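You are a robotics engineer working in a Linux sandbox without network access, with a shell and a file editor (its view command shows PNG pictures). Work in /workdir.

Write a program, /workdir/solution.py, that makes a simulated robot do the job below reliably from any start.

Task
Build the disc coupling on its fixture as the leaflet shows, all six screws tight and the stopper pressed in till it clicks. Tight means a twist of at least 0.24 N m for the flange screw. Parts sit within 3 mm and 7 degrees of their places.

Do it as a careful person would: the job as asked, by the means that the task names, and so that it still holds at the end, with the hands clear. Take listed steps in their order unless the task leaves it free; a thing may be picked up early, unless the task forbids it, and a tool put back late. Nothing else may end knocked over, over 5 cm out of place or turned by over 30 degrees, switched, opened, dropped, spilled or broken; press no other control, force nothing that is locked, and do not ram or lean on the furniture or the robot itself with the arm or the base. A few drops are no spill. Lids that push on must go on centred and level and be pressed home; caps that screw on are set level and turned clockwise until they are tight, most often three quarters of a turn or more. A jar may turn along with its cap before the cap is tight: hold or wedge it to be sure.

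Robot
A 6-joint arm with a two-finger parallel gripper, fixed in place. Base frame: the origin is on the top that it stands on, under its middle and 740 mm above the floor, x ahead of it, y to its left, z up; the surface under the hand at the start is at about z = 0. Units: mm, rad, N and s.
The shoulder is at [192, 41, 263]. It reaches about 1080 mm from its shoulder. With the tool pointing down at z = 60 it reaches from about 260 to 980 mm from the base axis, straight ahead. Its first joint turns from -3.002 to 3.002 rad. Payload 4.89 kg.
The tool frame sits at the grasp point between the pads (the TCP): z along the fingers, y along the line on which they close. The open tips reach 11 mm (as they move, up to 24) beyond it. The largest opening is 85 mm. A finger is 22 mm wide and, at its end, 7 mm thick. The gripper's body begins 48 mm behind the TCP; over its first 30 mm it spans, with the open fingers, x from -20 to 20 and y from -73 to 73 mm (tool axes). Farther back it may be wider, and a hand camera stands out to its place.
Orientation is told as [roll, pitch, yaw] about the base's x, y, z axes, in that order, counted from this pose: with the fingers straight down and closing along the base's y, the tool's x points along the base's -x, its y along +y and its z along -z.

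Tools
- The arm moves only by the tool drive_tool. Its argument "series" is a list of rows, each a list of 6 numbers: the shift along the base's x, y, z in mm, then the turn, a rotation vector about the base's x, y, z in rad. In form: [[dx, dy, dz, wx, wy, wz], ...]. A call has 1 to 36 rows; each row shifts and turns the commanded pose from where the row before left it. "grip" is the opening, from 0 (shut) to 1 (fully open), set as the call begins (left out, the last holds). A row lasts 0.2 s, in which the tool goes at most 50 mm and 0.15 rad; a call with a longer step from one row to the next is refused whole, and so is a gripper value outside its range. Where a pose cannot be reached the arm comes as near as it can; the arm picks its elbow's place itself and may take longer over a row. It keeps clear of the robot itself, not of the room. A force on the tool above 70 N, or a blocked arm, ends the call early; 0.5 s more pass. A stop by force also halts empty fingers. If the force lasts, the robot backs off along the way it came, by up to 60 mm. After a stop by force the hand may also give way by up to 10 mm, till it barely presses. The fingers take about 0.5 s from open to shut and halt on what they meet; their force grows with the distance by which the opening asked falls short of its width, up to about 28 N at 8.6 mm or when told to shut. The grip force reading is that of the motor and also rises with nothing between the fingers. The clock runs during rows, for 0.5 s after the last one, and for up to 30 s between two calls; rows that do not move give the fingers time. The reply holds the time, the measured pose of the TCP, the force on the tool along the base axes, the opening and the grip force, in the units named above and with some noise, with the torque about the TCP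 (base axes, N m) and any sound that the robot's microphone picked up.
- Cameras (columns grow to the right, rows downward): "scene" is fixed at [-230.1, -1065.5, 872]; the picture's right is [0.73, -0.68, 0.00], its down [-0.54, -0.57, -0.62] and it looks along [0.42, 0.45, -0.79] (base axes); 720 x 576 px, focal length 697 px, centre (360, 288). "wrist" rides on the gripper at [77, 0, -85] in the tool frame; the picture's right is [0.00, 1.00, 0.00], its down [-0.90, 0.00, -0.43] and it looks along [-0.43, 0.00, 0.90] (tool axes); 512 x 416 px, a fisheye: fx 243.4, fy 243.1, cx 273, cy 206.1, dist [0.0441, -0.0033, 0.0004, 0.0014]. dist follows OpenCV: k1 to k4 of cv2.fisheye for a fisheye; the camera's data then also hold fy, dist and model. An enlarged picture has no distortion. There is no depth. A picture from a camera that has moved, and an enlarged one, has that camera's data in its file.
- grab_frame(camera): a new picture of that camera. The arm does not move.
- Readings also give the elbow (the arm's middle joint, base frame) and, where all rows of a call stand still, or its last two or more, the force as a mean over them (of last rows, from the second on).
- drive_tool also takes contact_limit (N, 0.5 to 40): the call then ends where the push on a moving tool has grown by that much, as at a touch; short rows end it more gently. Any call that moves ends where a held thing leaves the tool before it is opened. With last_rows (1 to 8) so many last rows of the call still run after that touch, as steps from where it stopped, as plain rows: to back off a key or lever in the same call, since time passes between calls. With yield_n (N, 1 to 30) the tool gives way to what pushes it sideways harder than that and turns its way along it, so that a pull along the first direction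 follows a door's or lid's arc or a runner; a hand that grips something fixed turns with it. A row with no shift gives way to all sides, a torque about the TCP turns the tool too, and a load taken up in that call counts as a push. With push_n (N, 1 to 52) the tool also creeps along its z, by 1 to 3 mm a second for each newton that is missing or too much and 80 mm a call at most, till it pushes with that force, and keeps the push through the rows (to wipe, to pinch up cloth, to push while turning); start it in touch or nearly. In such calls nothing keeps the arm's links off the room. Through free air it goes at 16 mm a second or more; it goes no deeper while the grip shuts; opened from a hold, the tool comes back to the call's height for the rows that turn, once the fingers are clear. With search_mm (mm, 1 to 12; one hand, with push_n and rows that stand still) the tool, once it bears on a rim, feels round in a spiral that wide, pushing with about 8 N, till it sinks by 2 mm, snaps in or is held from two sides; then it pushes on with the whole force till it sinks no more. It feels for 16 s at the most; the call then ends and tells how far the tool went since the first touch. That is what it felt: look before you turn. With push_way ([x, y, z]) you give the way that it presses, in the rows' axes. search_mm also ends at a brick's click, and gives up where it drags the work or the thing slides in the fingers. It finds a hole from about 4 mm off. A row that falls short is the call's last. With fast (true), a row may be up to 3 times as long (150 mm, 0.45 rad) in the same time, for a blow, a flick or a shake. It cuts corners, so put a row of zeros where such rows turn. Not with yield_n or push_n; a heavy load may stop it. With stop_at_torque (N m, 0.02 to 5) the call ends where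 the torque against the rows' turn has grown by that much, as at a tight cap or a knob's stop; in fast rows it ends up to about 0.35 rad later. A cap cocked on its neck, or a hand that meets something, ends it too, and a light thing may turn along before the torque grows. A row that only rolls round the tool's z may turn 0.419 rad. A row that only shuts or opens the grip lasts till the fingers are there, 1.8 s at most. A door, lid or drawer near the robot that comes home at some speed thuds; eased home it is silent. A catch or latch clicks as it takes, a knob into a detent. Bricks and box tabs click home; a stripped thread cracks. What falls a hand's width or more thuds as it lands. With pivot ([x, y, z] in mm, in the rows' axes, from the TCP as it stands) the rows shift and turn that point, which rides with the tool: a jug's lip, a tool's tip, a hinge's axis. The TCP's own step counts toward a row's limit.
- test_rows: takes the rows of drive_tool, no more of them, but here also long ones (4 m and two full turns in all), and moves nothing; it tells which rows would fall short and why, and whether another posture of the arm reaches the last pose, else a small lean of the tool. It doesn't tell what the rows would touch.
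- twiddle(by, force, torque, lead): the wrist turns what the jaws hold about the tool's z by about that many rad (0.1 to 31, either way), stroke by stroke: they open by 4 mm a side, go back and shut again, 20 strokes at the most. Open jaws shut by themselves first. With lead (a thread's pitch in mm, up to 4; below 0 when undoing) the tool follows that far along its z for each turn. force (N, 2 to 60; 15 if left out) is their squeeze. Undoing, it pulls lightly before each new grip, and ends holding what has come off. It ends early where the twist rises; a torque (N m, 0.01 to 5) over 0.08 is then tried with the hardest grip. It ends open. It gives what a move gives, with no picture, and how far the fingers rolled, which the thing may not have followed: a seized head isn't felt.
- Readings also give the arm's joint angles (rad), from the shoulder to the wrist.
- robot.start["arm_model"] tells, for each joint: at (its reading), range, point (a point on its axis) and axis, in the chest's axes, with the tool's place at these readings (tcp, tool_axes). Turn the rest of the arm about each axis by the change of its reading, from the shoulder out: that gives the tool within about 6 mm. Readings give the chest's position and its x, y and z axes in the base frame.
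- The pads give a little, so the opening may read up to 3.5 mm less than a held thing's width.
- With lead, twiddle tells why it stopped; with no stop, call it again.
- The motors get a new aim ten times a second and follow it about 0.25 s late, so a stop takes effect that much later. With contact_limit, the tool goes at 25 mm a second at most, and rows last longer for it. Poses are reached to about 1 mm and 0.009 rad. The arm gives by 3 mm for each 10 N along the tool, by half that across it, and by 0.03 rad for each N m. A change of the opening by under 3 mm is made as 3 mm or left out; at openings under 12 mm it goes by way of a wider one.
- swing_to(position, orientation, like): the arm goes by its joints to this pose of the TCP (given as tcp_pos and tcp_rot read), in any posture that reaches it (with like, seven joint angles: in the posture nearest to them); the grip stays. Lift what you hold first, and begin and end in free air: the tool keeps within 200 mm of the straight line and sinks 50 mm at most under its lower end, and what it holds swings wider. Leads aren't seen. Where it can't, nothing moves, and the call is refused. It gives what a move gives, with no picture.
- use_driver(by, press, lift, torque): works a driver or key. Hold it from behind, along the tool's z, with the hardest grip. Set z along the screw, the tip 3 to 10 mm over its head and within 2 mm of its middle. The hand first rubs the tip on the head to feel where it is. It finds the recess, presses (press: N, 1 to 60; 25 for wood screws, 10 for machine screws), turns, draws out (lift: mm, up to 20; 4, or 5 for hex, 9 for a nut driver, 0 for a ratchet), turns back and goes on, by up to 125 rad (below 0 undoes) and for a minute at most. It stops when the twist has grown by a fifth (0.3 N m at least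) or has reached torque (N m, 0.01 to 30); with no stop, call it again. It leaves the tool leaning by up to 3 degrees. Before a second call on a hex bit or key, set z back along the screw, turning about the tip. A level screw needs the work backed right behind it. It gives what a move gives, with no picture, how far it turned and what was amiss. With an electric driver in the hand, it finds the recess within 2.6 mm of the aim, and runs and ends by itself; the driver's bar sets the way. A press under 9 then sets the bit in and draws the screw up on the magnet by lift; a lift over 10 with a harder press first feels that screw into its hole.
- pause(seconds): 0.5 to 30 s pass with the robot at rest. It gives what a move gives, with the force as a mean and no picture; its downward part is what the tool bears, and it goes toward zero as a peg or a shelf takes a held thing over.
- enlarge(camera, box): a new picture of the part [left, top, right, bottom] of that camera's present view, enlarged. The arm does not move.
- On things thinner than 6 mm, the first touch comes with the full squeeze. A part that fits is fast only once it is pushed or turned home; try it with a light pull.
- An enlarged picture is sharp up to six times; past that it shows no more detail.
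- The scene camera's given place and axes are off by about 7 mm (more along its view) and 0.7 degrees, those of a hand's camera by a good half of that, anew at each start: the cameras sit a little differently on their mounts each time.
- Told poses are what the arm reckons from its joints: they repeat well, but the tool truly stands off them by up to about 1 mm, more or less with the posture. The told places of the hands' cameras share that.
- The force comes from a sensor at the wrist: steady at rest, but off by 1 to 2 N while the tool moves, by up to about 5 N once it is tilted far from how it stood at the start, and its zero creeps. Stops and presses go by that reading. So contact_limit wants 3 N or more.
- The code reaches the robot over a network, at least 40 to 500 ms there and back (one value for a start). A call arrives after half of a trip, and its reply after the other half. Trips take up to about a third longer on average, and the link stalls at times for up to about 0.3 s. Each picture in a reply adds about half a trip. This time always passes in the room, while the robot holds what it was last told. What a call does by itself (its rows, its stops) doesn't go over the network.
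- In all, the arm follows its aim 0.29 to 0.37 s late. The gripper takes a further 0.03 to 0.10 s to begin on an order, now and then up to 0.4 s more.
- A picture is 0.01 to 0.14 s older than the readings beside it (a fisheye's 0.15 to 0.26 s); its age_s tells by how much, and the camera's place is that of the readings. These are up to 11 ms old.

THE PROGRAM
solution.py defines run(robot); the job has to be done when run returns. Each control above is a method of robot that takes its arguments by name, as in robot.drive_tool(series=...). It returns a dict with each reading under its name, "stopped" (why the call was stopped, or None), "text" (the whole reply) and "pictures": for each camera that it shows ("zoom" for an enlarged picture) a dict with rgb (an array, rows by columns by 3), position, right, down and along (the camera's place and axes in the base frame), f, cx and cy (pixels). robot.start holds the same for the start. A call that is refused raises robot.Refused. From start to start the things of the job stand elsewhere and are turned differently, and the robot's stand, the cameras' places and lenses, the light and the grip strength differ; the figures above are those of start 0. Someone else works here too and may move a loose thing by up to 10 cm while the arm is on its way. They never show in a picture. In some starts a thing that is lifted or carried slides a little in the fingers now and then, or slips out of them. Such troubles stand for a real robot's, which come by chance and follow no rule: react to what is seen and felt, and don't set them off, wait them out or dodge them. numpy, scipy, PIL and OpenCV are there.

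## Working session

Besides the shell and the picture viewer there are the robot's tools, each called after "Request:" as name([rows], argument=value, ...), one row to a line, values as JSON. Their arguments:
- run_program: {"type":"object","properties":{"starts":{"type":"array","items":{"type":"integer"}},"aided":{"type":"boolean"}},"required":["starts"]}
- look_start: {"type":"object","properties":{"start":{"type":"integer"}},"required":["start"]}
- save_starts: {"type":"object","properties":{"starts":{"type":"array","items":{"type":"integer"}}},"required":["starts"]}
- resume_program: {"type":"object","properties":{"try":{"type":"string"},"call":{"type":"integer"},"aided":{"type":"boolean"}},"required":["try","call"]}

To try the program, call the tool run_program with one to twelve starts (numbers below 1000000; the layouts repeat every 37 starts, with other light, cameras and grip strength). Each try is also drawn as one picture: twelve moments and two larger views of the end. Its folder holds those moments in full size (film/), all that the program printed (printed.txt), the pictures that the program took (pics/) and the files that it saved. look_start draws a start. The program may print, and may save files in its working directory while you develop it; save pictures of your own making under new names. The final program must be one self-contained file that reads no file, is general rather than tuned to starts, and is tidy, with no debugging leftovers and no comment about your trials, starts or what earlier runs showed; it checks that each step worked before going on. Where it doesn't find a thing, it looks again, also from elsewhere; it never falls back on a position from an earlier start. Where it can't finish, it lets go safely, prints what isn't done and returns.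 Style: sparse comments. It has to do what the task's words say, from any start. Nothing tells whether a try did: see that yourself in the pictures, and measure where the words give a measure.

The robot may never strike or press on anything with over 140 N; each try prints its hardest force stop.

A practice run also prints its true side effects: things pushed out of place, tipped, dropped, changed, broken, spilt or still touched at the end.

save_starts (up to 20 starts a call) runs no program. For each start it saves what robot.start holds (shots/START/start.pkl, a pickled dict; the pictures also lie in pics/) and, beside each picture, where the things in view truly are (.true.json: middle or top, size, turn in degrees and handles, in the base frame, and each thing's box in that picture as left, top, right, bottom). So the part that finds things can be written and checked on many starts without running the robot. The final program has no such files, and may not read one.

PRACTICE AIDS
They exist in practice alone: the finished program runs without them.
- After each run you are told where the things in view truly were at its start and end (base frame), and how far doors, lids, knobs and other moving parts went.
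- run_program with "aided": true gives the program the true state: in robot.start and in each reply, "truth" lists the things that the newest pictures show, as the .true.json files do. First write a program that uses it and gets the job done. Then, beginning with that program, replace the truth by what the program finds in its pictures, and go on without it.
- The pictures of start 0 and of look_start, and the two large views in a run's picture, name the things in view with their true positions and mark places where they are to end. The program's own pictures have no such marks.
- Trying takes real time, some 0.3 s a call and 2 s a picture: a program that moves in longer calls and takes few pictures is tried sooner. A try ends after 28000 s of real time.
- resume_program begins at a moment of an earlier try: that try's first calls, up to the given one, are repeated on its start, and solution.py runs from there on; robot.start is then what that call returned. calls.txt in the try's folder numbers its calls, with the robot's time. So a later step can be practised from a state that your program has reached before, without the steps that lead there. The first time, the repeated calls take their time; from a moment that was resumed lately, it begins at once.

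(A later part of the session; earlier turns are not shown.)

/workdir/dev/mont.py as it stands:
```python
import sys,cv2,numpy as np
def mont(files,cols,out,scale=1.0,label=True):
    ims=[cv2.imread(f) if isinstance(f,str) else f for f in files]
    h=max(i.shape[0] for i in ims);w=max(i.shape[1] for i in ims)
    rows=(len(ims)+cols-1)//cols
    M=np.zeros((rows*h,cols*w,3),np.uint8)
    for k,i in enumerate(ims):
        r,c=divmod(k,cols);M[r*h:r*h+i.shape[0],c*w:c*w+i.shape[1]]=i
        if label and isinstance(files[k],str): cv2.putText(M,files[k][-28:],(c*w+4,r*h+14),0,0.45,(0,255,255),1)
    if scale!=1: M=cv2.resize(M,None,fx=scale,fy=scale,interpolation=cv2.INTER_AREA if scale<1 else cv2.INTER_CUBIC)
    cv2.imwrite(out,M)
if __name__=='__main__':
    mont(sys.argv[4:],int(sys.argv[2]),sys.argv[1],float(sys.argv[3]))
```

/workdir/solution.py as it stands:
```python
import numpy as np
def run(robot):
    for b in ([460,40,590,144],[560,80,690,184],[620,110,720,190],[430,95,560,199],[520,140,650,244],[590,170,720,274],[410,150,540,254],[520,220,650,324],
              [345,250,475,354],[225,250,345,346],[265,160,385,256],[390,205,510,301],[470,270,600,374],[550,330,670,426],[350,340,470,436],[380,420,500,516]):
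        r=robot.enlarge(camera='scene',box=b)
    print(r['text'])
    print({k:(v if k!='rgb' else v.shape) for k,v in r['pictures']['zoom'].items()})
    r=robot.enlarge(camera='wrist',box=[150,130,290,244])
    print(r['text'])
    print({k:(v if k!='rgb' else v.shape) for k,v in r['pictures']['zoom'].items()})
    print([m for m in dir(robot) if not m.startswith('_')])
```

View /workdir/v/a.png

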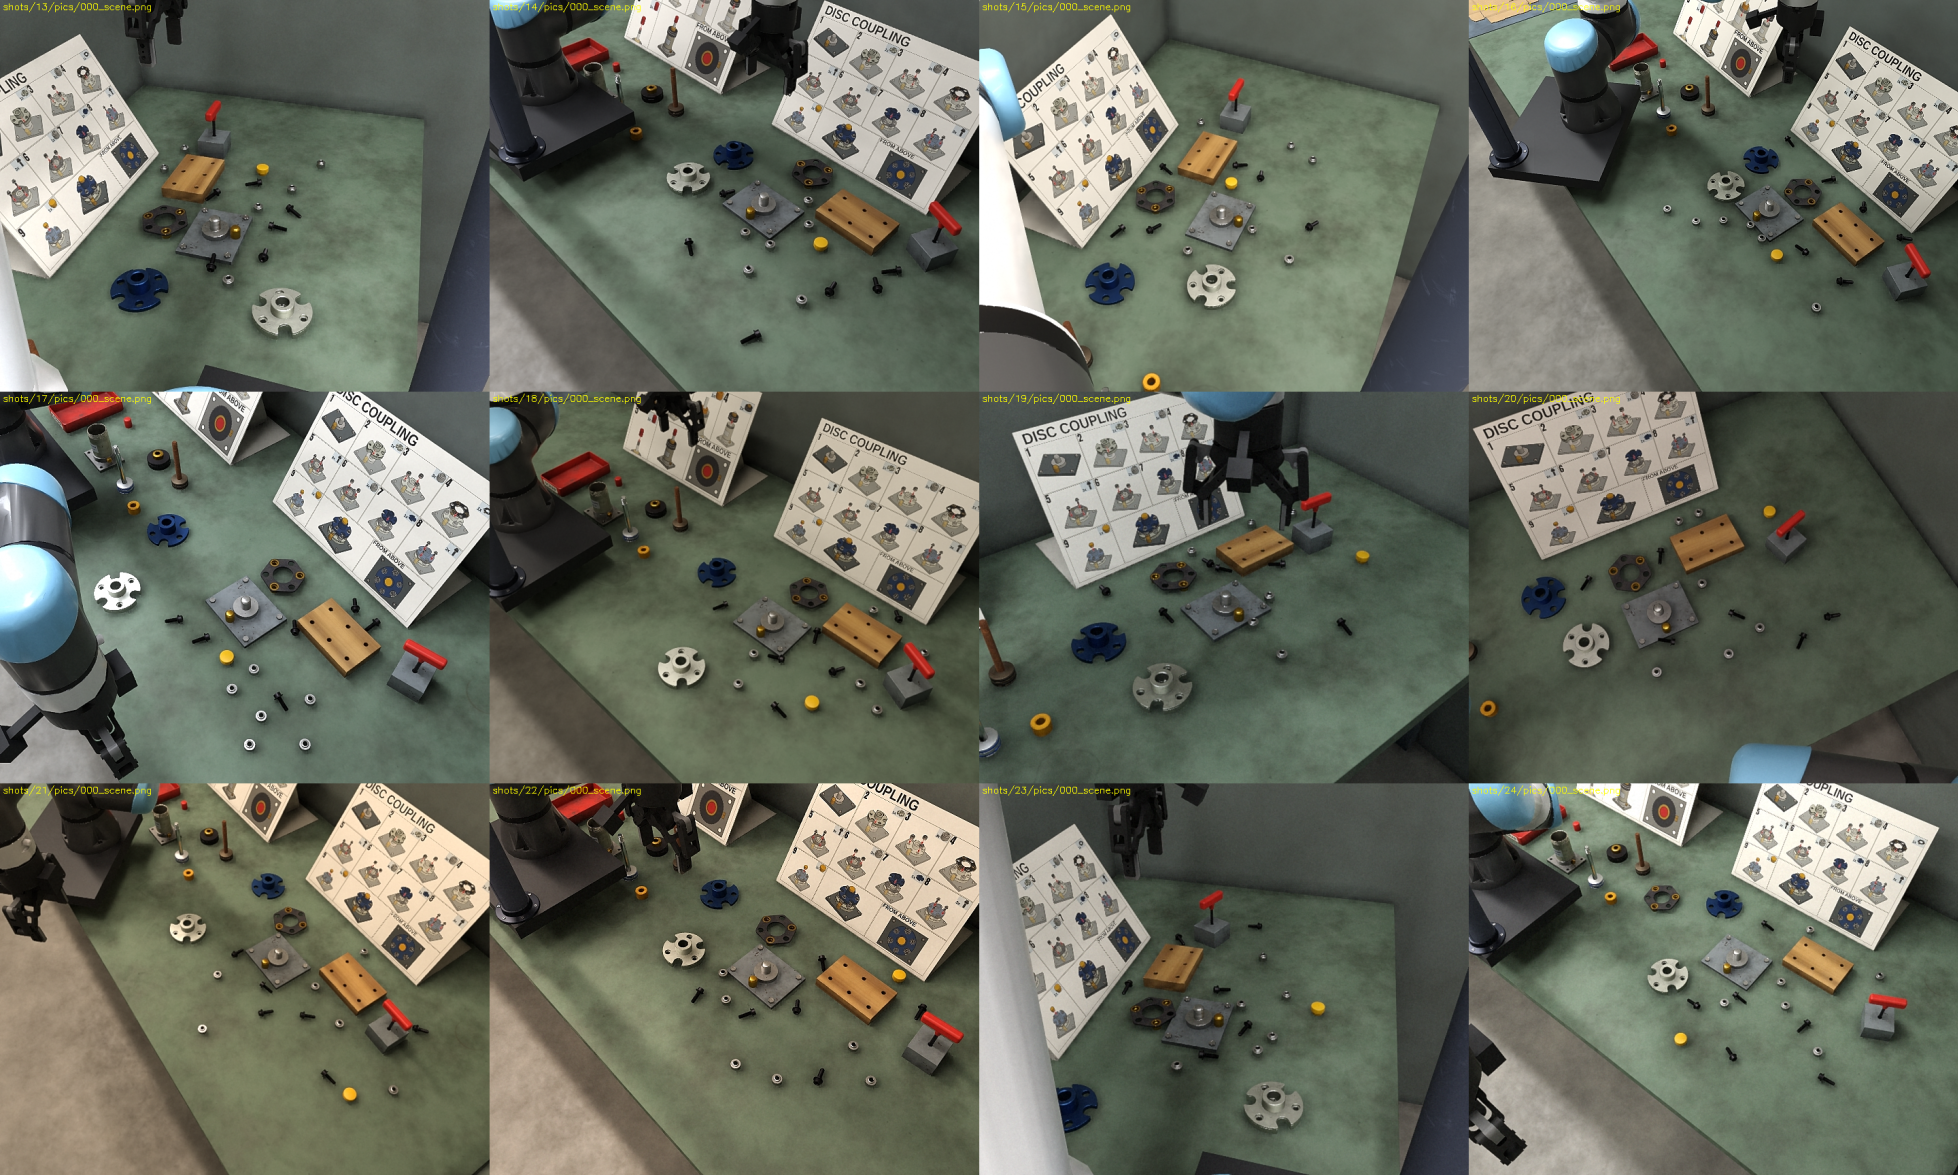

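View /workdir/v/b.png

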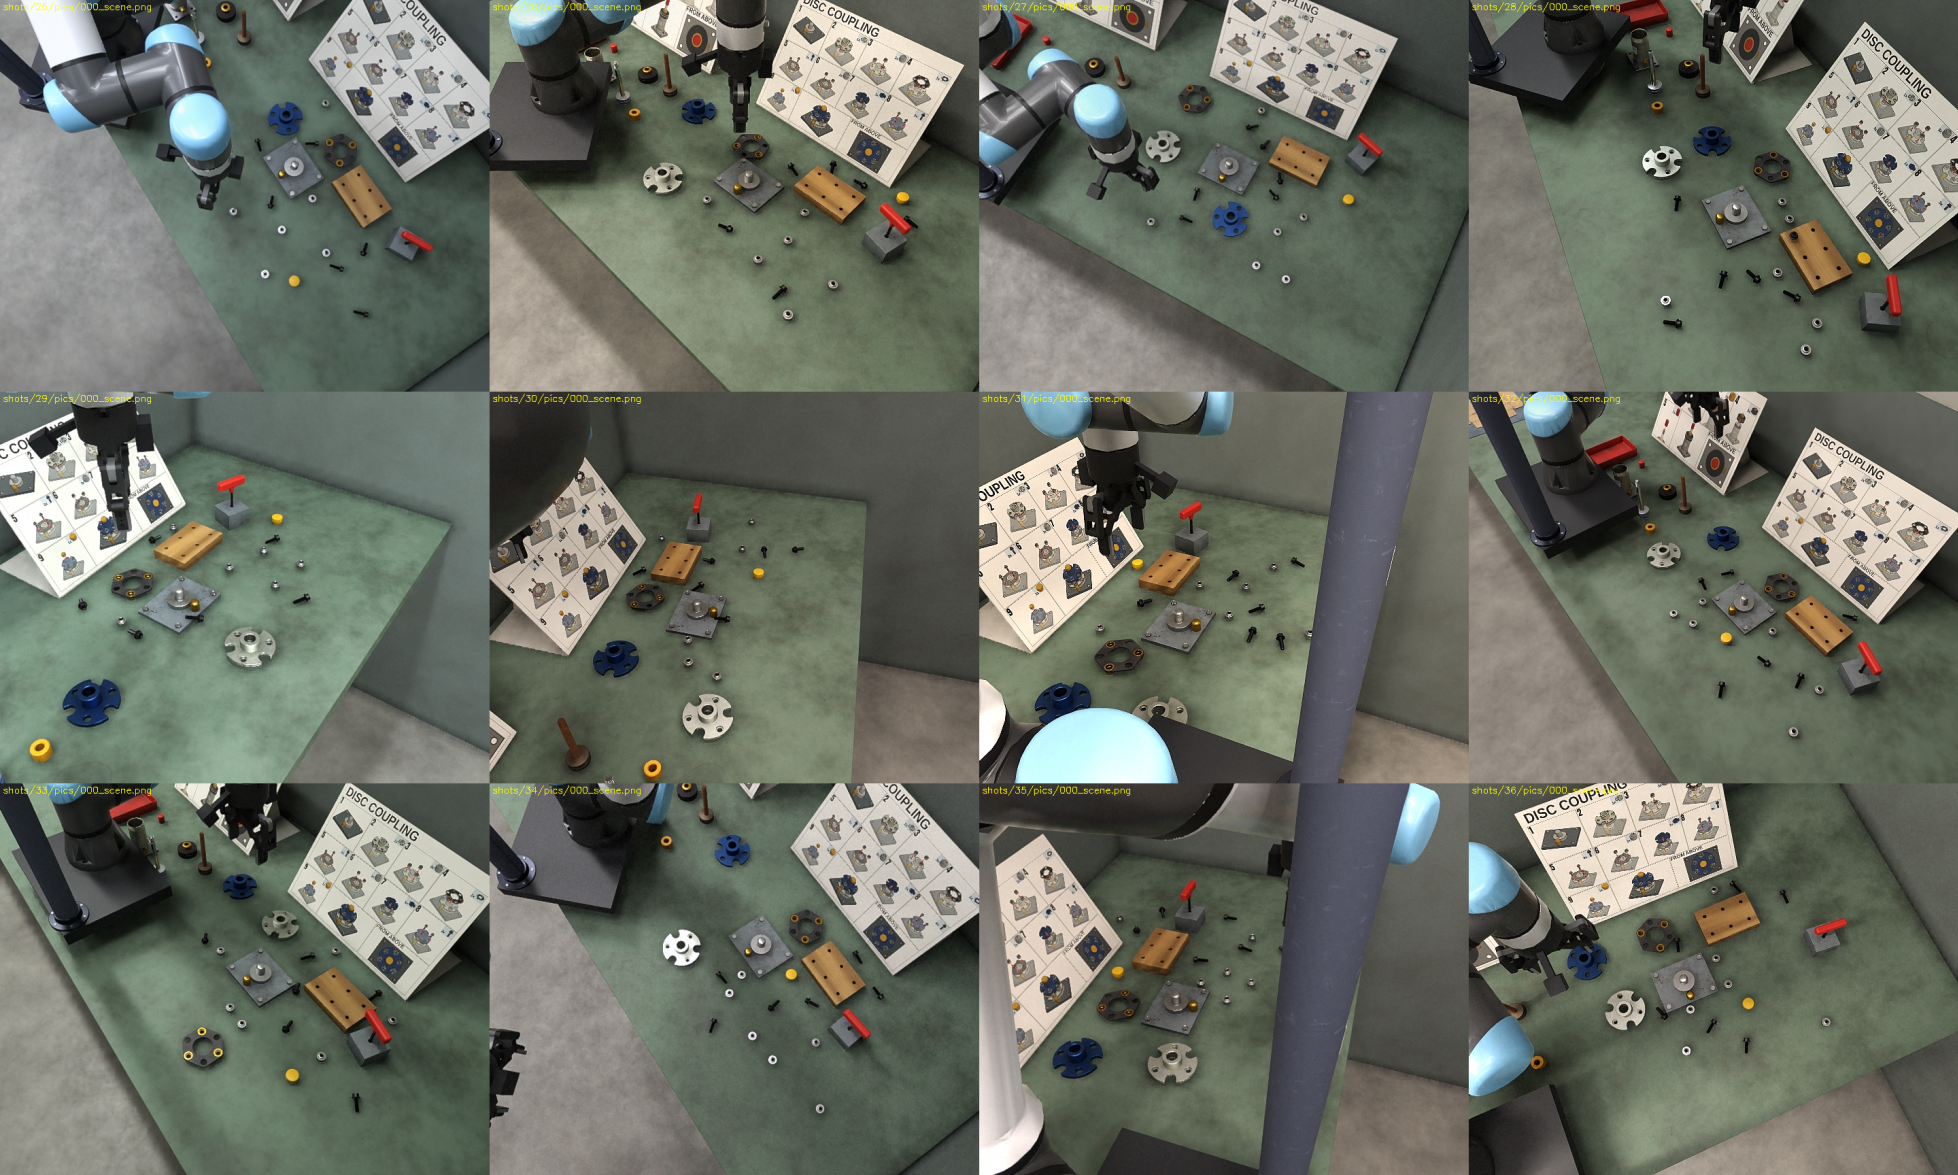

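View /workdir/v/c.png

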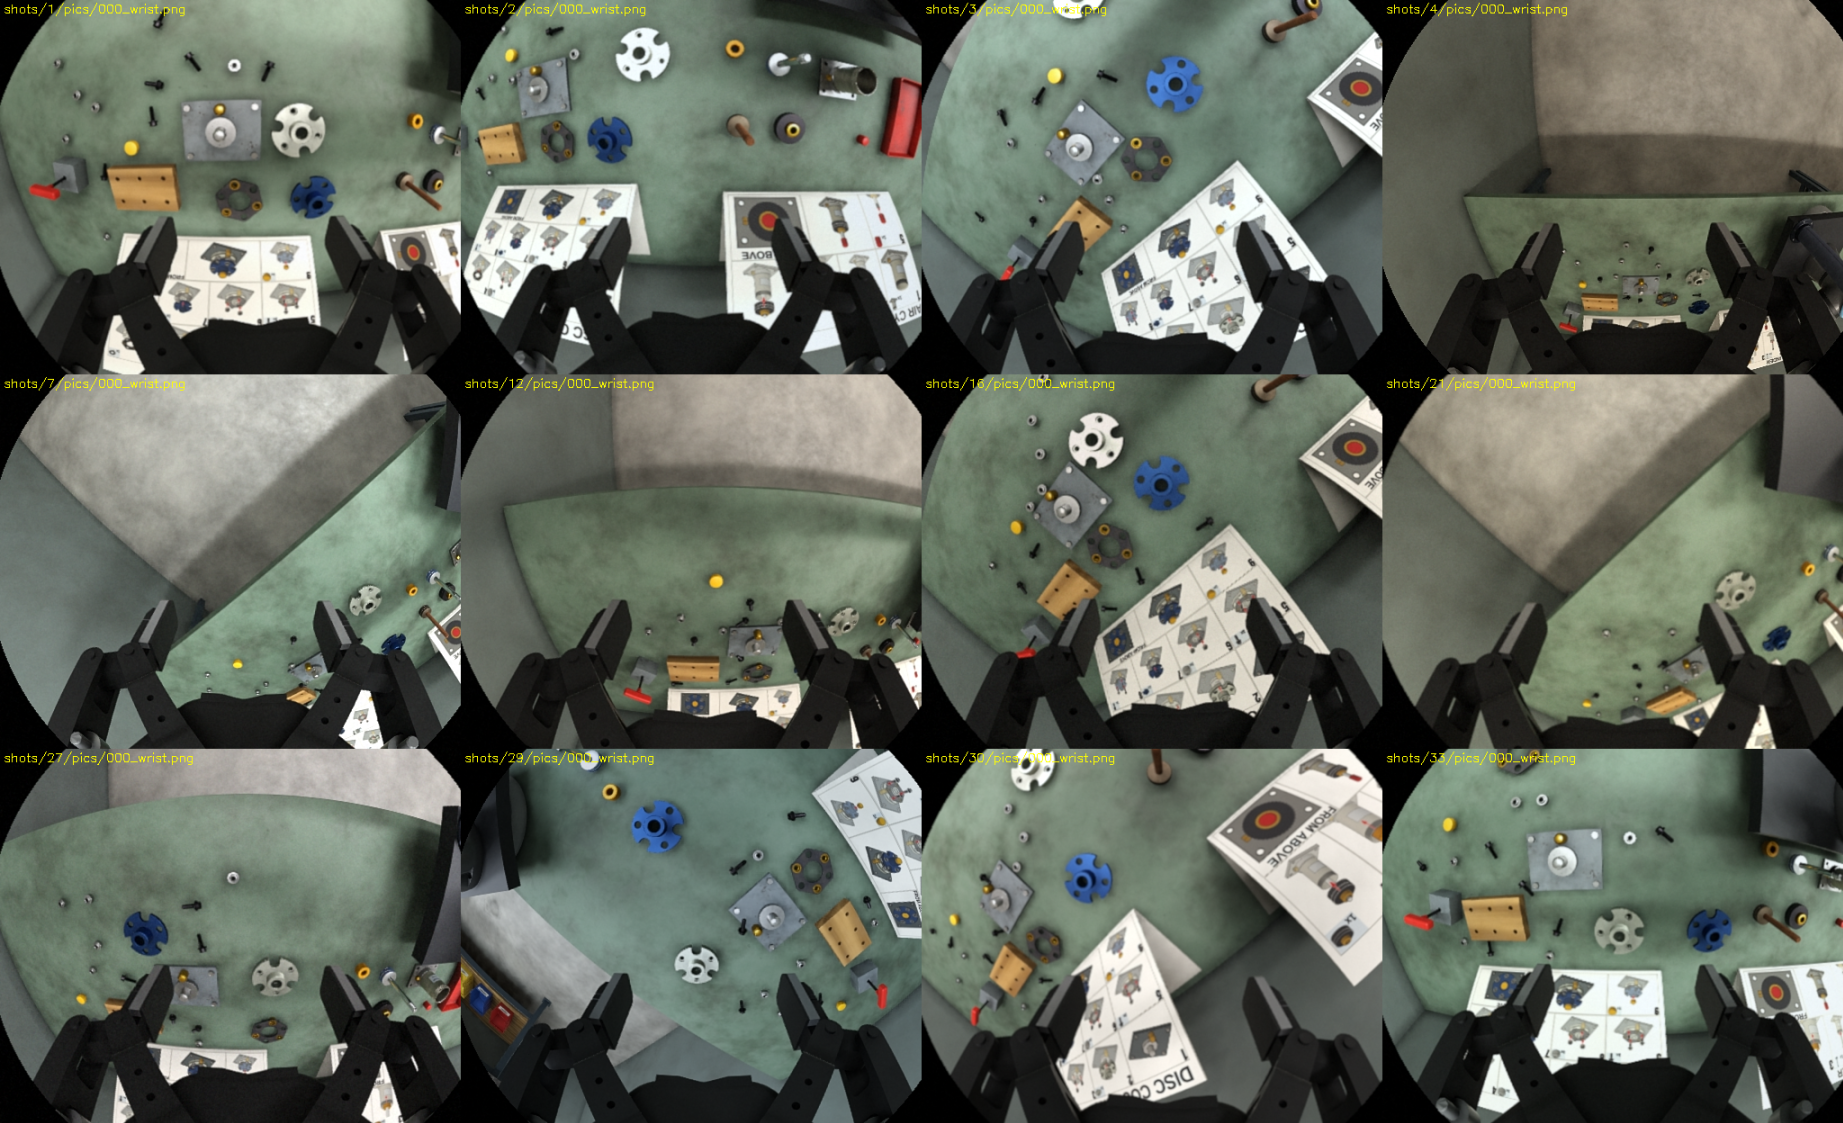

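```bash
cd /workdir
cat > dev/x0.py <<'E'
import numpy as np, pickle, time, cv2
from scipy.spatial.transform import Rotation as Rot
R0=np.diag([-1.,1.,-1.])
def rot_of(r): return Rot.from_euler('xyz',r['tcp_rot']).as_matrix()@R0
def rz(a): return Rot.from_rotvec([0,0,a]).as_matrix()
def down(yaw,lean=0,az=0):
    ax=np.array([-np.sin(az),np.cos(az),0.])
    return Rot.from_rotvec(ax*lean).as_matrix()@rz(yaw)@R0
class X:
    def __init__(s,robot):
        s.robot=robot;s.r=robot.start;s.log=[]
    @property
    def p(s): return np.array(s.r['tcp_pos'])
    @property
    def R(s): return rot_of(s.r)
    def call(s,name,**k):
        t=time.time();s.r=getattr(s.robot,name)(**k);s.dt=time.time()-t;return s.r
    def go(s,p,R=None,grip=None,step=40,hold=1,**k):
        R=s.R if R is None else R
        d=np.array(p,float)-s.p;w=Rot.from_matrix(R@s.R.T).as_rotvec()
        n=int(max(1,np.ceil(np.linalg.norm(d)/step),np.ceil(np.linalg.norm(w)/0.14)))
        rows=[list(map(float,np.r_[d,w]/n))]*n+[[0.]*6]*hold
        if grip is not None:k['grip']=grip
        while rows:
            s.call('drive_tool',series=rows[:36],**k);rows=rows[36:]
        return s.r
    def show(s,tag=''):
        r=s.r;print(tag,'t',r['time'],r['tcp_pos'],r['tcp_rot'],'F',r['contact_force'],'T',r['torque'],'w',r['width'],r['gripper_force'],r['stopped'],'dt%.1f'%s.dt)
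    def snap(s,tag,cam='wrist'):
        r=s.robot.grab_frame(camera=cam);s.log.append((tag,{k:v for k,v in s.r.items() if k!='pictures'},r['pictures'][cam]));return r['pictures'][cam]
    def px(s,c,P):
        d=np.array(P,float)-c['position'];x,y,z=d@c['right'],d@c['down'],d@c['along']
        if 'dist' in c:
            r=np.hypot(x,y);t=np.arctan2(r,z);k=c['dist'];td=t*(1+k[0]*t**2+k[1]*t**4+k[2]*t**6+k[3]*t**8)
            return np.array([c['cx']+c['f']*td*x/r,c['cy']+c['fy']*td*y/r]),np.linalg.norm(d)
        return np.array([c['cx']+c['f']*x/z,c['cy']+c['f']*y/z]),z
    def zoom(s,tag,c,P,size,cam='wrist'):
        u,d=s.px(c,P);h=max(size/2*c['f']/d,42 if cam=='wrist' else 55)
        W,H=(512,416) if cam=='wrist' else (720,576)
        b=[max(0,u[0]-h),max(0,u[1]-h),min(W,u[0]+h),min(H,u[1]+h)]
        r=s.robot.enlarge(camera=cam,box=[int(v) for v in b]);s.log.append((tag,{k:v for k,v in s.r.items() if k!='pictures'},r['pictures']['zoom']));return r['pictures']['zoom']
    def save(s,n='log.pkl'): pickle.dump(s.log,open(n,'wb'))
E
cat dev/x0.py > solution.py; cat >> solution.py <<'E'
def run(robot):
    x=X(robot);t0=time.time()
    sc=robot.start['pictures']['scene']
    x.go([250,-620,280],down(0));x.show('a');print(x.r['text']);print(list(x.r['pictures']))
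    x.snap('top')
    things={'fix':([255,-640,15],140),'thick':([115,-493,16],115),'thin':([322,-387,16],115),'disc':([394,-613,6],115),'bush':([245,-536,8],30),'screw':([153,-682,7],50),'stop':([89,-865,9],40),'rack':([350,-790,20],150),'key':([345,-930,60],150)}
    for n,(P,sz) in things.items():
        P=np.array(P,float)
        for yaw in (0,-1.57):
            R=down(yaw)
            h=170 if n=='key' else 90
            x.go([*x.p[:2],max(x.p[2],h)]);x.go([*P[:2],max(x.p[2],h)]+R@np.array([-55.,0,0]),R)
            x.go([*P[:2],h]+R@np.array([-55.,0,0]),R);x.show(n)
            c=x.snap(n+'_f');x.zoom(n,c,P,sz)
        if n=='fix':
            for yaw,g in((0,1),(-0.8,1),(0.8,1),(-0.8,0),(0.8,0)):
                x.go([200,-720,120],down(yaw),grip=g,hold=4);x.show('grip')
                x.zoom('grip',sc,x.p+[0,0,60],200,'scene')
                c=x.snap('gripw');x.zoom('gripz',c,x.p,110 if g else 50)
            x.go(x.p,grip=1)
    x.save();print('real',time.time()-t0)
E
```

```text
(no output)
```

Request:
run_program(starts=[0])

```text
start 0: the program ran to its end; ended at 179 s after 113 calls; force stops 0; side effects: none; picture: runs/004_start0/film.png
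truly, at the start (base frame, mm): thick lobed hub middle [115.0, -493.0, 16.0], turned -115.0 degrees; flex disc middle [394.0, -613.0, 6.0], turned -89.0 degrees; thin lobed hub middle [322.0, -387.0, 16.0], turned 75.0 degrees; spacer bush middle [248.0, -815.0, 8.0], turned -18.0 degrees; spacer bush middle [128.0, -809.0, 8.0], turned -124.0 degrees; spacer bush middle [245.0, -536.0, 8.0], turned -100.0 degrees; spacer bush middle [272.0, -750.0, 8.0], turned -147.0 degrees; spacer bush middle [427.0, -951.0, 8.0], turned -162.0 degrees; spacer bush middle [159.0, -764.0, 8.0], turned 65.0 degrees; flange screw middle [432.0, -712.0, 7.0], turned 110.0 degrees; flange screw middle [211.0, -816.0, 7.0], turned -21.0 degrees; flange screw middle [314.0, -615.0, 11.0], turned -62.0 degrees; flange screw middle [153.0, -682.0, 7.0], turned 123.0 degrees; flange screw middle [287.0, -951.0, 7.0], turned -26.0 degrees; flange screw middle [212.0, -745.0, 7.0], turned -116.0 degrees; bore stopper middle [89.0, -865.0, 9.0], turned -16.0 degrees
truly, at the end (base frame, mm): thick lobed hub middle [115.0, -493.0, 16.0], turned -115.0 degrees; flex disc middle [394.0, -613.0, 6.0], turned -89.0 degrees; thin lobed hub middle [322.0, -387.0, 16.0], turned 75.0 degrees; spacer bush middle [248.0, -815.0, 8.0], turned -18.0 degrees; spacer bush middle [128.0, -809.0, 8.0], turned -124.0 degrees; spacer bush middle [245.0, -536.0, 8.0], turned -100.0 degrees; spacer bush middle [272.0, -750.0, 8.0], turned -147.0 degrees; spacer bush middle [427.0, -951.0, 8.0], turned -162.0 degrees; spacer bush middle [159.0, -764.0, 8.0], turned 65.0 degrees; flange screw middle [432.0, -712.0, 7.0], turned 110.0 degrees; flange screw middle [211.0, -816.0, 7.0], turned -21.0 degrees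; flange screw middle [314.0, -615.0, 11.0], turned -62.0 degrees; flange screw middle [153.0, -682.0, 7.0], turned 123.0 degrees; flange screw middle [287.0, -951.0, 7.0], turned -26.0 degrees; flange screw middle [212.0, -745.0, 7.0], turned -116.0 degrees; bore stopper middle [89.0, -865.0, 9.0], turned -16.0 degrees
 -0.5] T [-0.02, -0.01, -0.01] w 85.1 0.1 None dt1.7
grip t 27.6 [200.1, -720.0, 120.0] [-0.004, -0.003, -0.796] F [-0.2, 0.0, 0.3] T [0.0, -0.02, -0.02] w 85.1 0.2 None dt1.8
grip t 34.2 [200.1, -719.9, 119.7] [0.0, 0.001, 0.794] F [0.0, -0.2, -0.5] T [0.04, 0.0, 0.0] w 85.1 0.0 None dt2.3
grip t 40.7 [200.4, -719.8, 119.5] [-0.002, 0.002, -0.796] F [-0.1, -0.2, -0.2] T [0.02, -0.01, 0.01] w 0.0 21.4 None dt2.2
grip t 47.2 [200.5, -719.8, 119.8] [0.006, 0.0, 0.796] F [-0.3, 0.4, -0.4] T [-0.06, -0.03, 0.01] w 0.0 21.2 None dt2.0
thick t 57.1 [170.2, -492.9, 89.6] [0.0, 0.0, 0.004] F [-0.3, 0.1, 0.0] T [-0.02, -0.04, 0.0] w 85.1 0.1 None dt0.8
thick t 65.5 [115.1, -548.3, 90.0] [0.004, 0.0, -1.573] F [0.0, 0.0, -0.2] T [0.01, 0.02, 0.0] w 85.1 0.0 None dt1.0
thin t 73.6 [377.0, -387.5, 90.0] [-0.004, 0.002, -0.002] F [-0.8, 0.3, -0.4] T [-0.05, -0.1, -0.01] w 85.1 0.1 None dt0.8
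thin t 81.9 [322.1, -441.9, 90.7] [-0.006, -0.005, -1.573] F [0.0, -0.2, -0.2] T [0.02, 0.01, 0.01] w 85.1 0.0 None dt0.8
disc t 90.3 [448.9, -612.1, 90.2] [0.0, 0.0, 0.0] F [-0.8, -0.1, -0.2] T [0.01, -0.1, 0.0] w 85.1 0.0 None dt1.0
disc t 98.8 [393.9, -668.3, 90.1] [0.002, 0.002, -1.576] F [-0.3, 0.2, -0.4] T [-0.03, -0.03, 0.0] w 85.1 0.0 None dt1.0
bush t 107.1 [300.2, -536.5, 89.9] [-0.004, 0.0, 0.0] F [-0.3, 0.1, -0.7] T [-0.01, -0.03, 0.01] w 85.1 0.0 None dt1.0
bush t 115.5 [245.7, -590.8, 89.8] [-0.002, 0.002, -1.567] F [-0.2, 0.3, -0.4] T [-0.06, -0.02, 0.01] w 85.1 0.1 None dt0.9
screw t 123.7 [208.2, -681.9, 90.1] [-0.004, -0.003, -0.003] F [-0.3, 0.2, -0.2] T [-0.03, -0.02, 0.01] w 85.1 0.0 None dt0.9
screw t 131.9 [152.5, -737.4, 90.3] [-0.002, -0.002, -1.571] F [-0.6, 0.1, -0.3] T [-0.01, -0.07, 0.0] w 85.1 0.3 None dt0.9
stop t 140.2 [144.0, -864.7, 90.5] [0.002, 0.0, 0.007] F [-1.0, 0.2, 0.0] T [-0.04, -0.14, 0.01] w 85.1 0.0 None dt0.8
stop t 148.5 [89.7, -920.7, 90.4] [-0.002, -0.002, -1.571] F [-0.9, -0.2, -0.1] T [0.03, -0.12, 0.0] w 85.1 0.0 None dt0.8
rack t 156.8 [404.8, -789.9, 90.1] [0.004, 0.002, 0.0] F [-0.8, 0.1, -0.8] T [-0.02, -0.11, 0.01] w 85.1 0.1 None dt0.9
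rack t 165.0 [349.3, -845.0, 90.1] [-0.002, -0.002, -1.571] F [-0.6, 0.8, -0.5] T [-0.11, -0.08, 0.01] w 85.1 0.0 None dt0.9
key t 171.4 [363.0, -864.4, 169.1] [-0.007, -0.011, -1.14] F [-0.6, -0.5, -0.2] T [0.06, -0.07, 0.0] w 85.1 0.0 None dt0.8
key t 177.2 [360.7, -866.6, 170.0] [-0.007, -0.016, -1.157] F [-1.1, 0.3, 0.0] T [-0.06, -0.15, 0.01] w 85.1 0.1 None dt0.8
real 121.37345600128174
```

```bash
cd /workdir; ls runs; ls runs/*/ | tail
```

```text
003_start0
004_start0
solution.py

runs/004_start0/:
calls.txt
film
film.png
log.pkl
pics
printed.txt
solution.py
```

```bash
cd /workdir; head -20 runs/004_start0/printed.txt; cat > dev/ld.py <<'E'
import pickle,cv2,numpy as np,sys
sys.path.insert(0,'/workdir/dev')
from mont import mont
def load(run): return pickle.load(open(f'/workdir/runs/{run}/log.pkl','rb'))
def bgr(p,gain=1): return np.clip(p['rgb'][:,:,::-1].astype(float)*gain,0,255).astype(np.uint8)
E
python3 - <<'E'
import sys;sys.path.insert(0,'dev')
from ld import *
from x0 import rot_of
L=load('004_start0')
for i,(t,r,p) in enumerate(L):
    if t.endswith('_f') and i<30:
        R=rot_of(r);print(i,t,np.round(R.T@(p['position']-r['tcp_pos']),2),np.round(R.T@p['right'],4),np.round(R.T@p['along'],4))
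print([(i,t) for i,(t,r,p) in enumerate(L) if not t.endswith('_f')])
mont([bgr(p,1.3) for t,r,p in L if t in('fix','thick','thin','disc','bush','screw')],4,'v/a.png',0.9)
mont([bgr(p,1.6) for t,r,p in L if t in('grip',)],3,'v/b.png',0.9)
E
```

```text
a t 2.0 [250.0, -620.0, 279.7] [0.001, 0.0, 0.0] F [0.1, 0.3, -0.1] T [-0.05, 0.03, 0.0] w 85.1 0.0 None dt1.1
time: 2.0
tcp_pos: [250.0, -620.0, 279.7]
tcp_rot: [0.001, 0.0, 0.0]
contact_force: [0.1, 0.3, -0.1]
torque: [-0.05, 0.03, 0.0]
width: 85.1
gripper_force: 0.0
joint angles: [-1.482, 0.401, 0.0, 1.515, 1.915, 1.571, -1.482]
elbow: [82.1, -164.0, 654.1]
joints allow a turn about the tool's z of: [4.538, -1.571]
chest position: [0.2, -0.0, 262.9]
chest axes: [[1.0, -0.0001, 0.0], [0.0001, 1.0, 0.0], [0.0, 0.0, 1.0]]
[]
fix t 8.3 [310.3, -640.0, 90.3] [0.0, 0.0, 0.0] F [-0.4, 0.1, -0.3] T [-0.02, -0.05, 0.0] w 85.1 0.1 None dt1.6
fix t 16.7 [254.9, -695.2, 90.5] [0.002, 0.002, -1.571] F [0.2, 0.3, -0.2] T [-0.03, 0.04, -0.01] w 85.1 0.0 None dt0.7
grip t 22.5 [200.1, -719.9, 120.1] [-0.003, -0.003, 0.003] F [0.0, 0.2, -0.5] T [-0.02, -0.01, -0.01] w 85.1 0.1 None dt1.7
grip t 27.6 [200.1, -720.0, 120.0] [-0.004, -0.003, -0.796] F [-0.2, 0.0, 0.3] T [0.0, -0.02, -0.02] w 85.1 0.2 None dt1.8
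grip t 34.2 [200.1, -719.9, 119.7] [0.0, 0.001, 0.794] F [0.0, -0.2, -0.5] T [0.04, 0.0, 0.0] w 85.1 0.0 None dt2.3
grip t 40.7 [200.4, -719.8, 119.5] [-0.002, 0.002, -0.796] F [-0.1, -0.2, -0.2] T [0.02, -0.01, 0.01] w 0.0 21.4 None dt2.2
1 fix_f [ 76.7  -0.2 -84.9] [-8.e-04  1.e+00  3.e-04] [-4.305e-01 -7.000e-04  9.026e-01]
3 fix_f [ 76.67  -0.35 -84.75] [-7.e-04  1.e+00 -1.e-03] [-4.309e-01  7.000e-04  9.023e-01]
20 thick_f [ 77.1   -0.09 -84.7 ] [-0.0019  1.      0.001 ] [-0.4311 -0.0018  0.9023]
22 thick_f [ 76.5   -0.43 -84.8 ] [-1.e-03  1.e+00  7.e-04] [-0.4301 -0.0011  0.9027]
24 thin_f [ 77.27  -0.19 -84.85] [-0.e+00  1.e+00  2.e-04] [-4.303e-01 -1.000e-04  9.027e-01]
26 thin_f [ 76.88  -0.18 -84.69] [-1.0e-04  1.0e+00 -1.1e-03] [-0.4306  0.001   0.9026]
28 disc_f [ 77.2  -0.3 -84.7] [-5.e-04  1.e+00 -2.e-04] [-0.4301  0.      0.9028]
[(0, 'top'), (2, 'fix'), (4, 'fix'), (5, 'grip'), (6, 'gripw'), (7, 'gripz'), (8, 'grip'), (9, 'gripw'), (10, 'gripz'), (11, 'grip'), (12, 'gripw'), (13, 'gripz'), (14, 'grip'), (15, 'gripw'), (16, 'gripz'), (17, 'grip'), (18, 'gripw'), (19, 'gripz'), (21, 'thick'), (23, 'thick'), (25, 'thin'), (27, 'thin'), (29, 'disc'), (31, 'disc'), (33, 'bush'), (35, 'bush'), (37, 'screw'), (39, 'screw'), (41, 'stop'), (43, 'stop'), (45, 'rack'), (47, 'rack'), (49, 'key'), (51, 'key')]
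```

View /workdir/v/a.png

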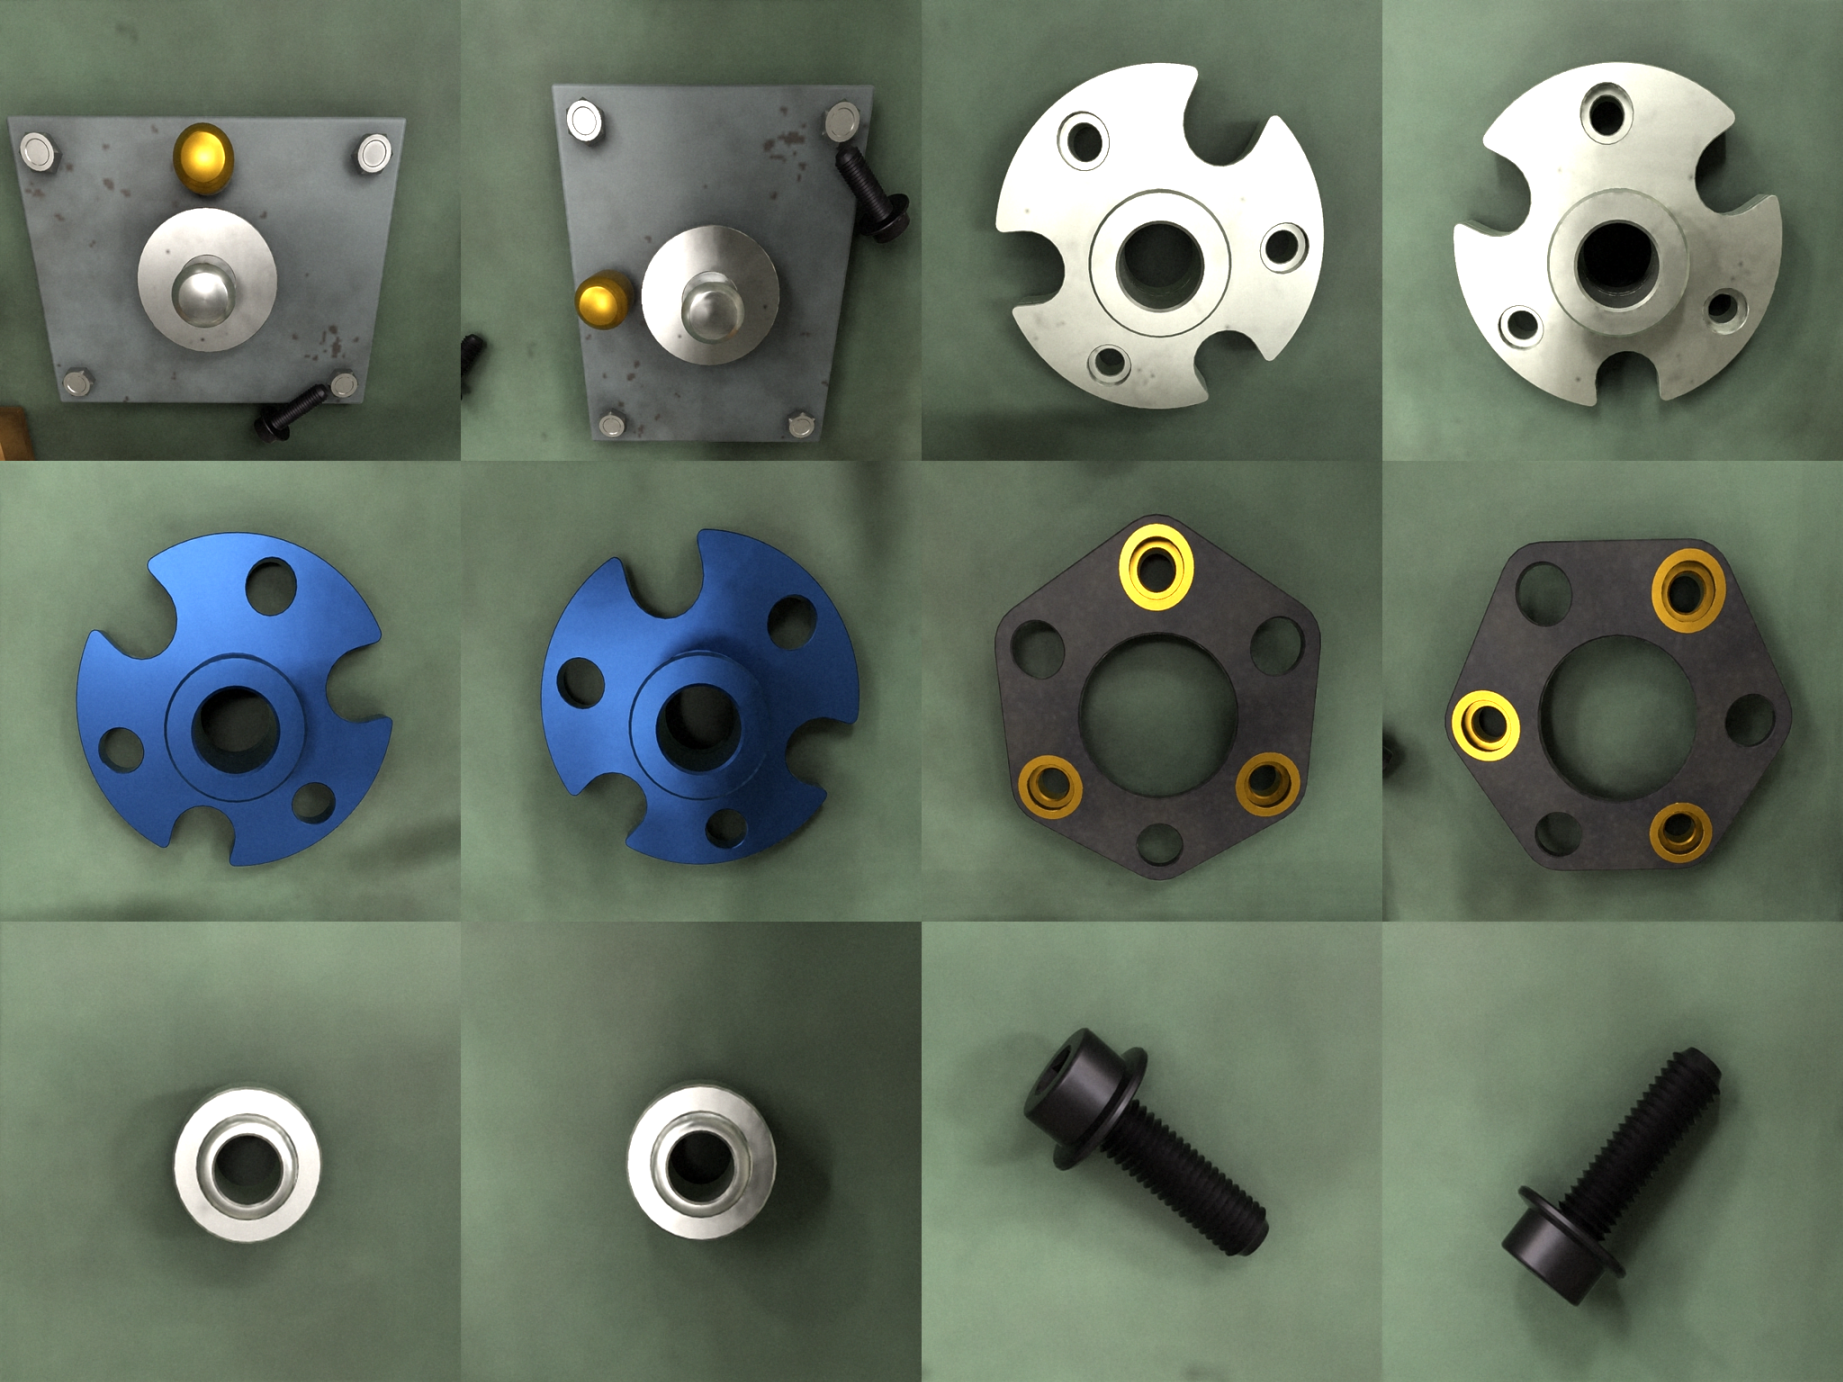

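View /workdir/v/b.png

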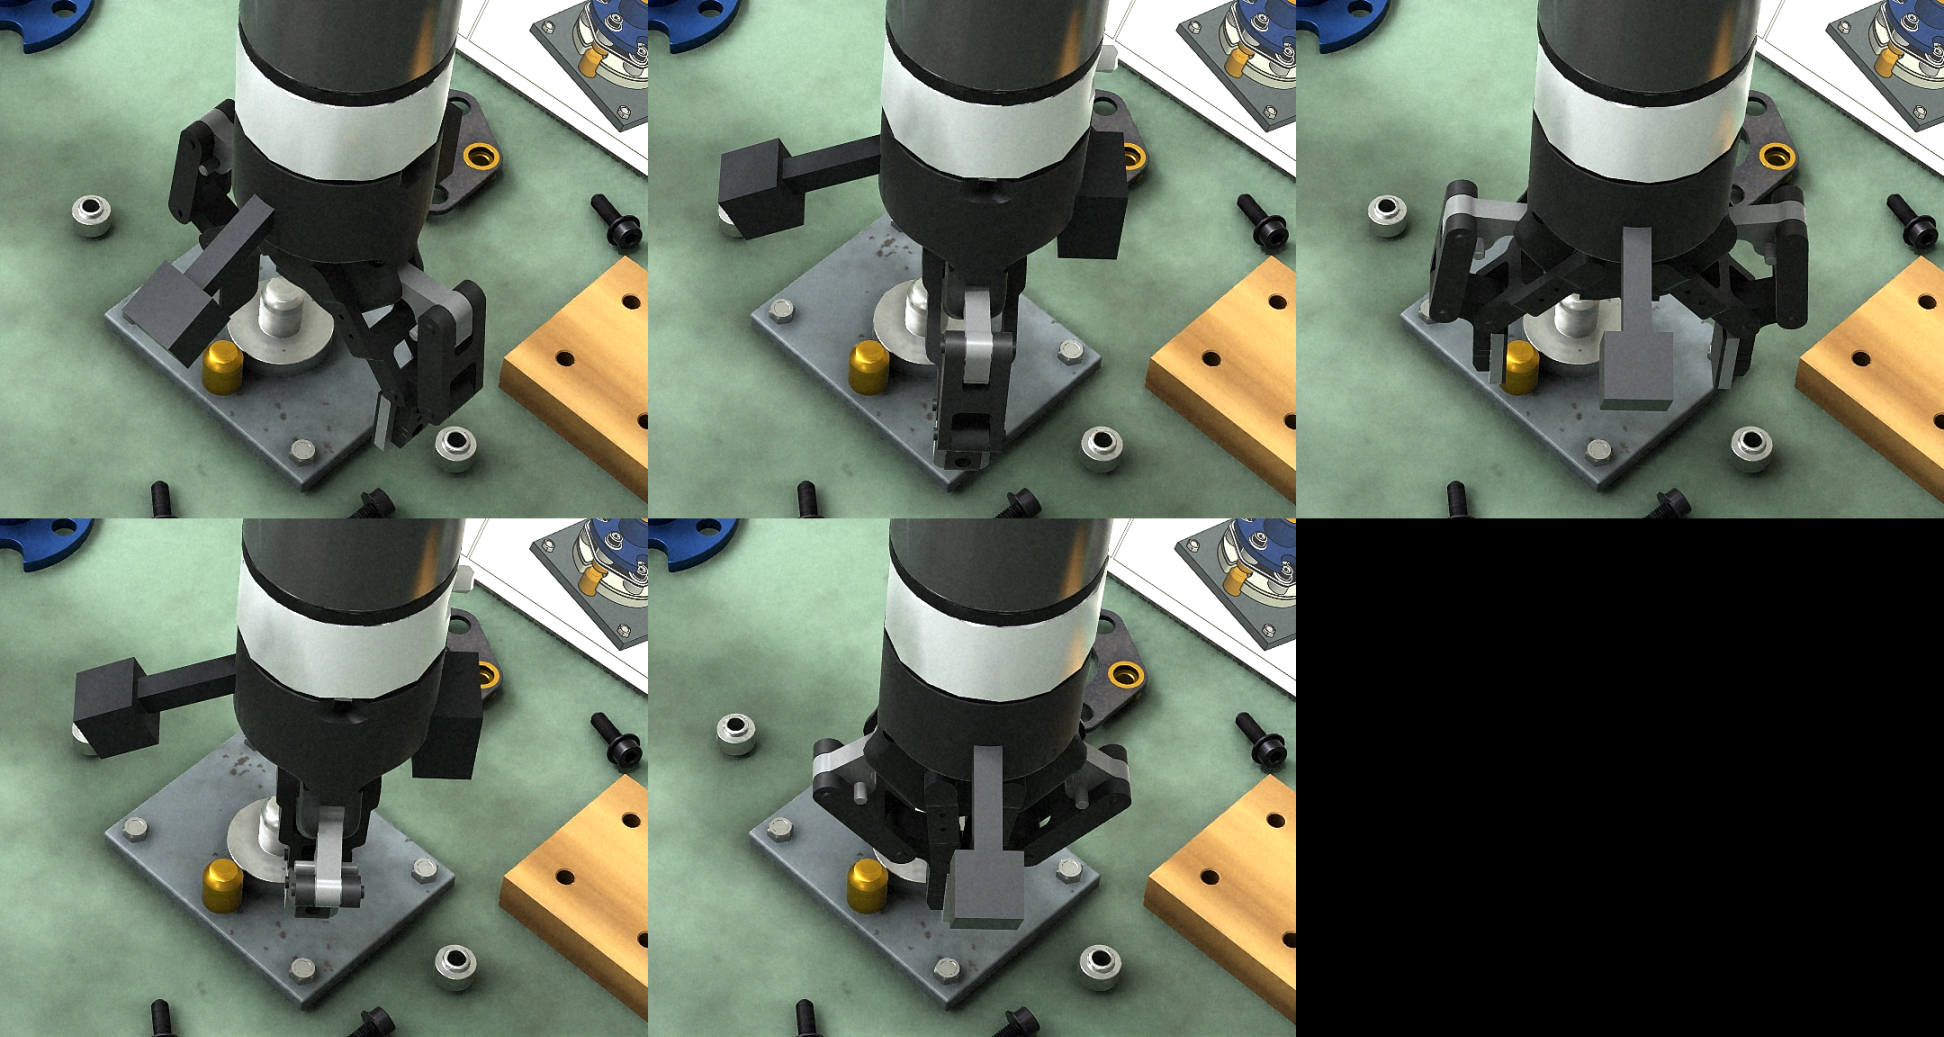

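```bash
cd /workdir; python3 - <<'E'
import sys;sys.path.insert(0,'dev')
from ld import *
L=load('004_start0')
mont([bgr(L[i][2],1.5) for i in (6,7,15,16,41,45,48,49)],4,'v/a.png',0.9)
for i in (7,16,33,34,35): print({k:(v if k!='rgb' else v.shape) for k,v in L[i][2].items()})
E
```

```text
{'position': array([ 122.9, -720. ,  204.9]), 'right': array([-0.0018,  1.    , -0.0034]), 'down': array([0.9012, 0.0031, 0.4333]), 'along': array([ 0.4333, -0.0023, -0.9012]), 'f': 400.8, 'cx': 255.8, 'cy': 92.4, 'age_s': 0.217, 'rgb': (512, 512, 3)}
{'position': array([ 146.8, -665.1,  204.5]), 'right': array([ 0.7152,  0.699 , -0.0017]), 'down': array([ 0.6318, -0.6453,  0.4296]), 'along': array([ 0.2992, -0.3083, -0.9031]), 'f': 1054.4, 'cx': 255.8, 'cy': -73.4, 'age_s': 0.229, 'rgb': (512, 512, 3)}
{'position': array([ 223.3, -536.3,  174.9]), 'right': array([-1.0e-04,  1.0e+00, -4.7e-03]), 'down': array([0.9028, 0.0021, 0.4302]), 'along': array([ 0.4302, -0.0042, -0.9028]), 'f': 1322.9, 'cx': 249.7, 'cy': 703.6, 'age_s': 0.232, 'rgb': (512, 512, 3)}
{'position': array([ 245.2, -514.3,  174.8]), 'right': array([ 1.    ,  0.0017, -0.0016]), 'down': array([ 0.0022, -0.9033,  0.4291]), 'along': array([-6.000e-04, -4.291e-01, -9.033e-01]), 'f': 243.4, 'cx': 273.0, 'cy': 206.1, 'fy': 243.1, 'dist': array([ 0.0441, -0.0033,  0.0004,  0.0014]), 'model': 'fisheye', 'age_s': 0.231, 'rgb': (416, 512, 3)}
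{'position': array([ 245.2, -514.3,  174.9]), 'right': array([ 1.    ,  0.0017, -0.0016]), 'down': array([ 0.0022, -0.9032,  0.4291]), 'along': array([-7.000e-04, -4.291e-01, -9.032e-01]), 'f': 1322.9, 'cx': 255.8, 'cy': 703.6, 'age_s': 0.21, 'rgb': (512, 512, 3)}
```

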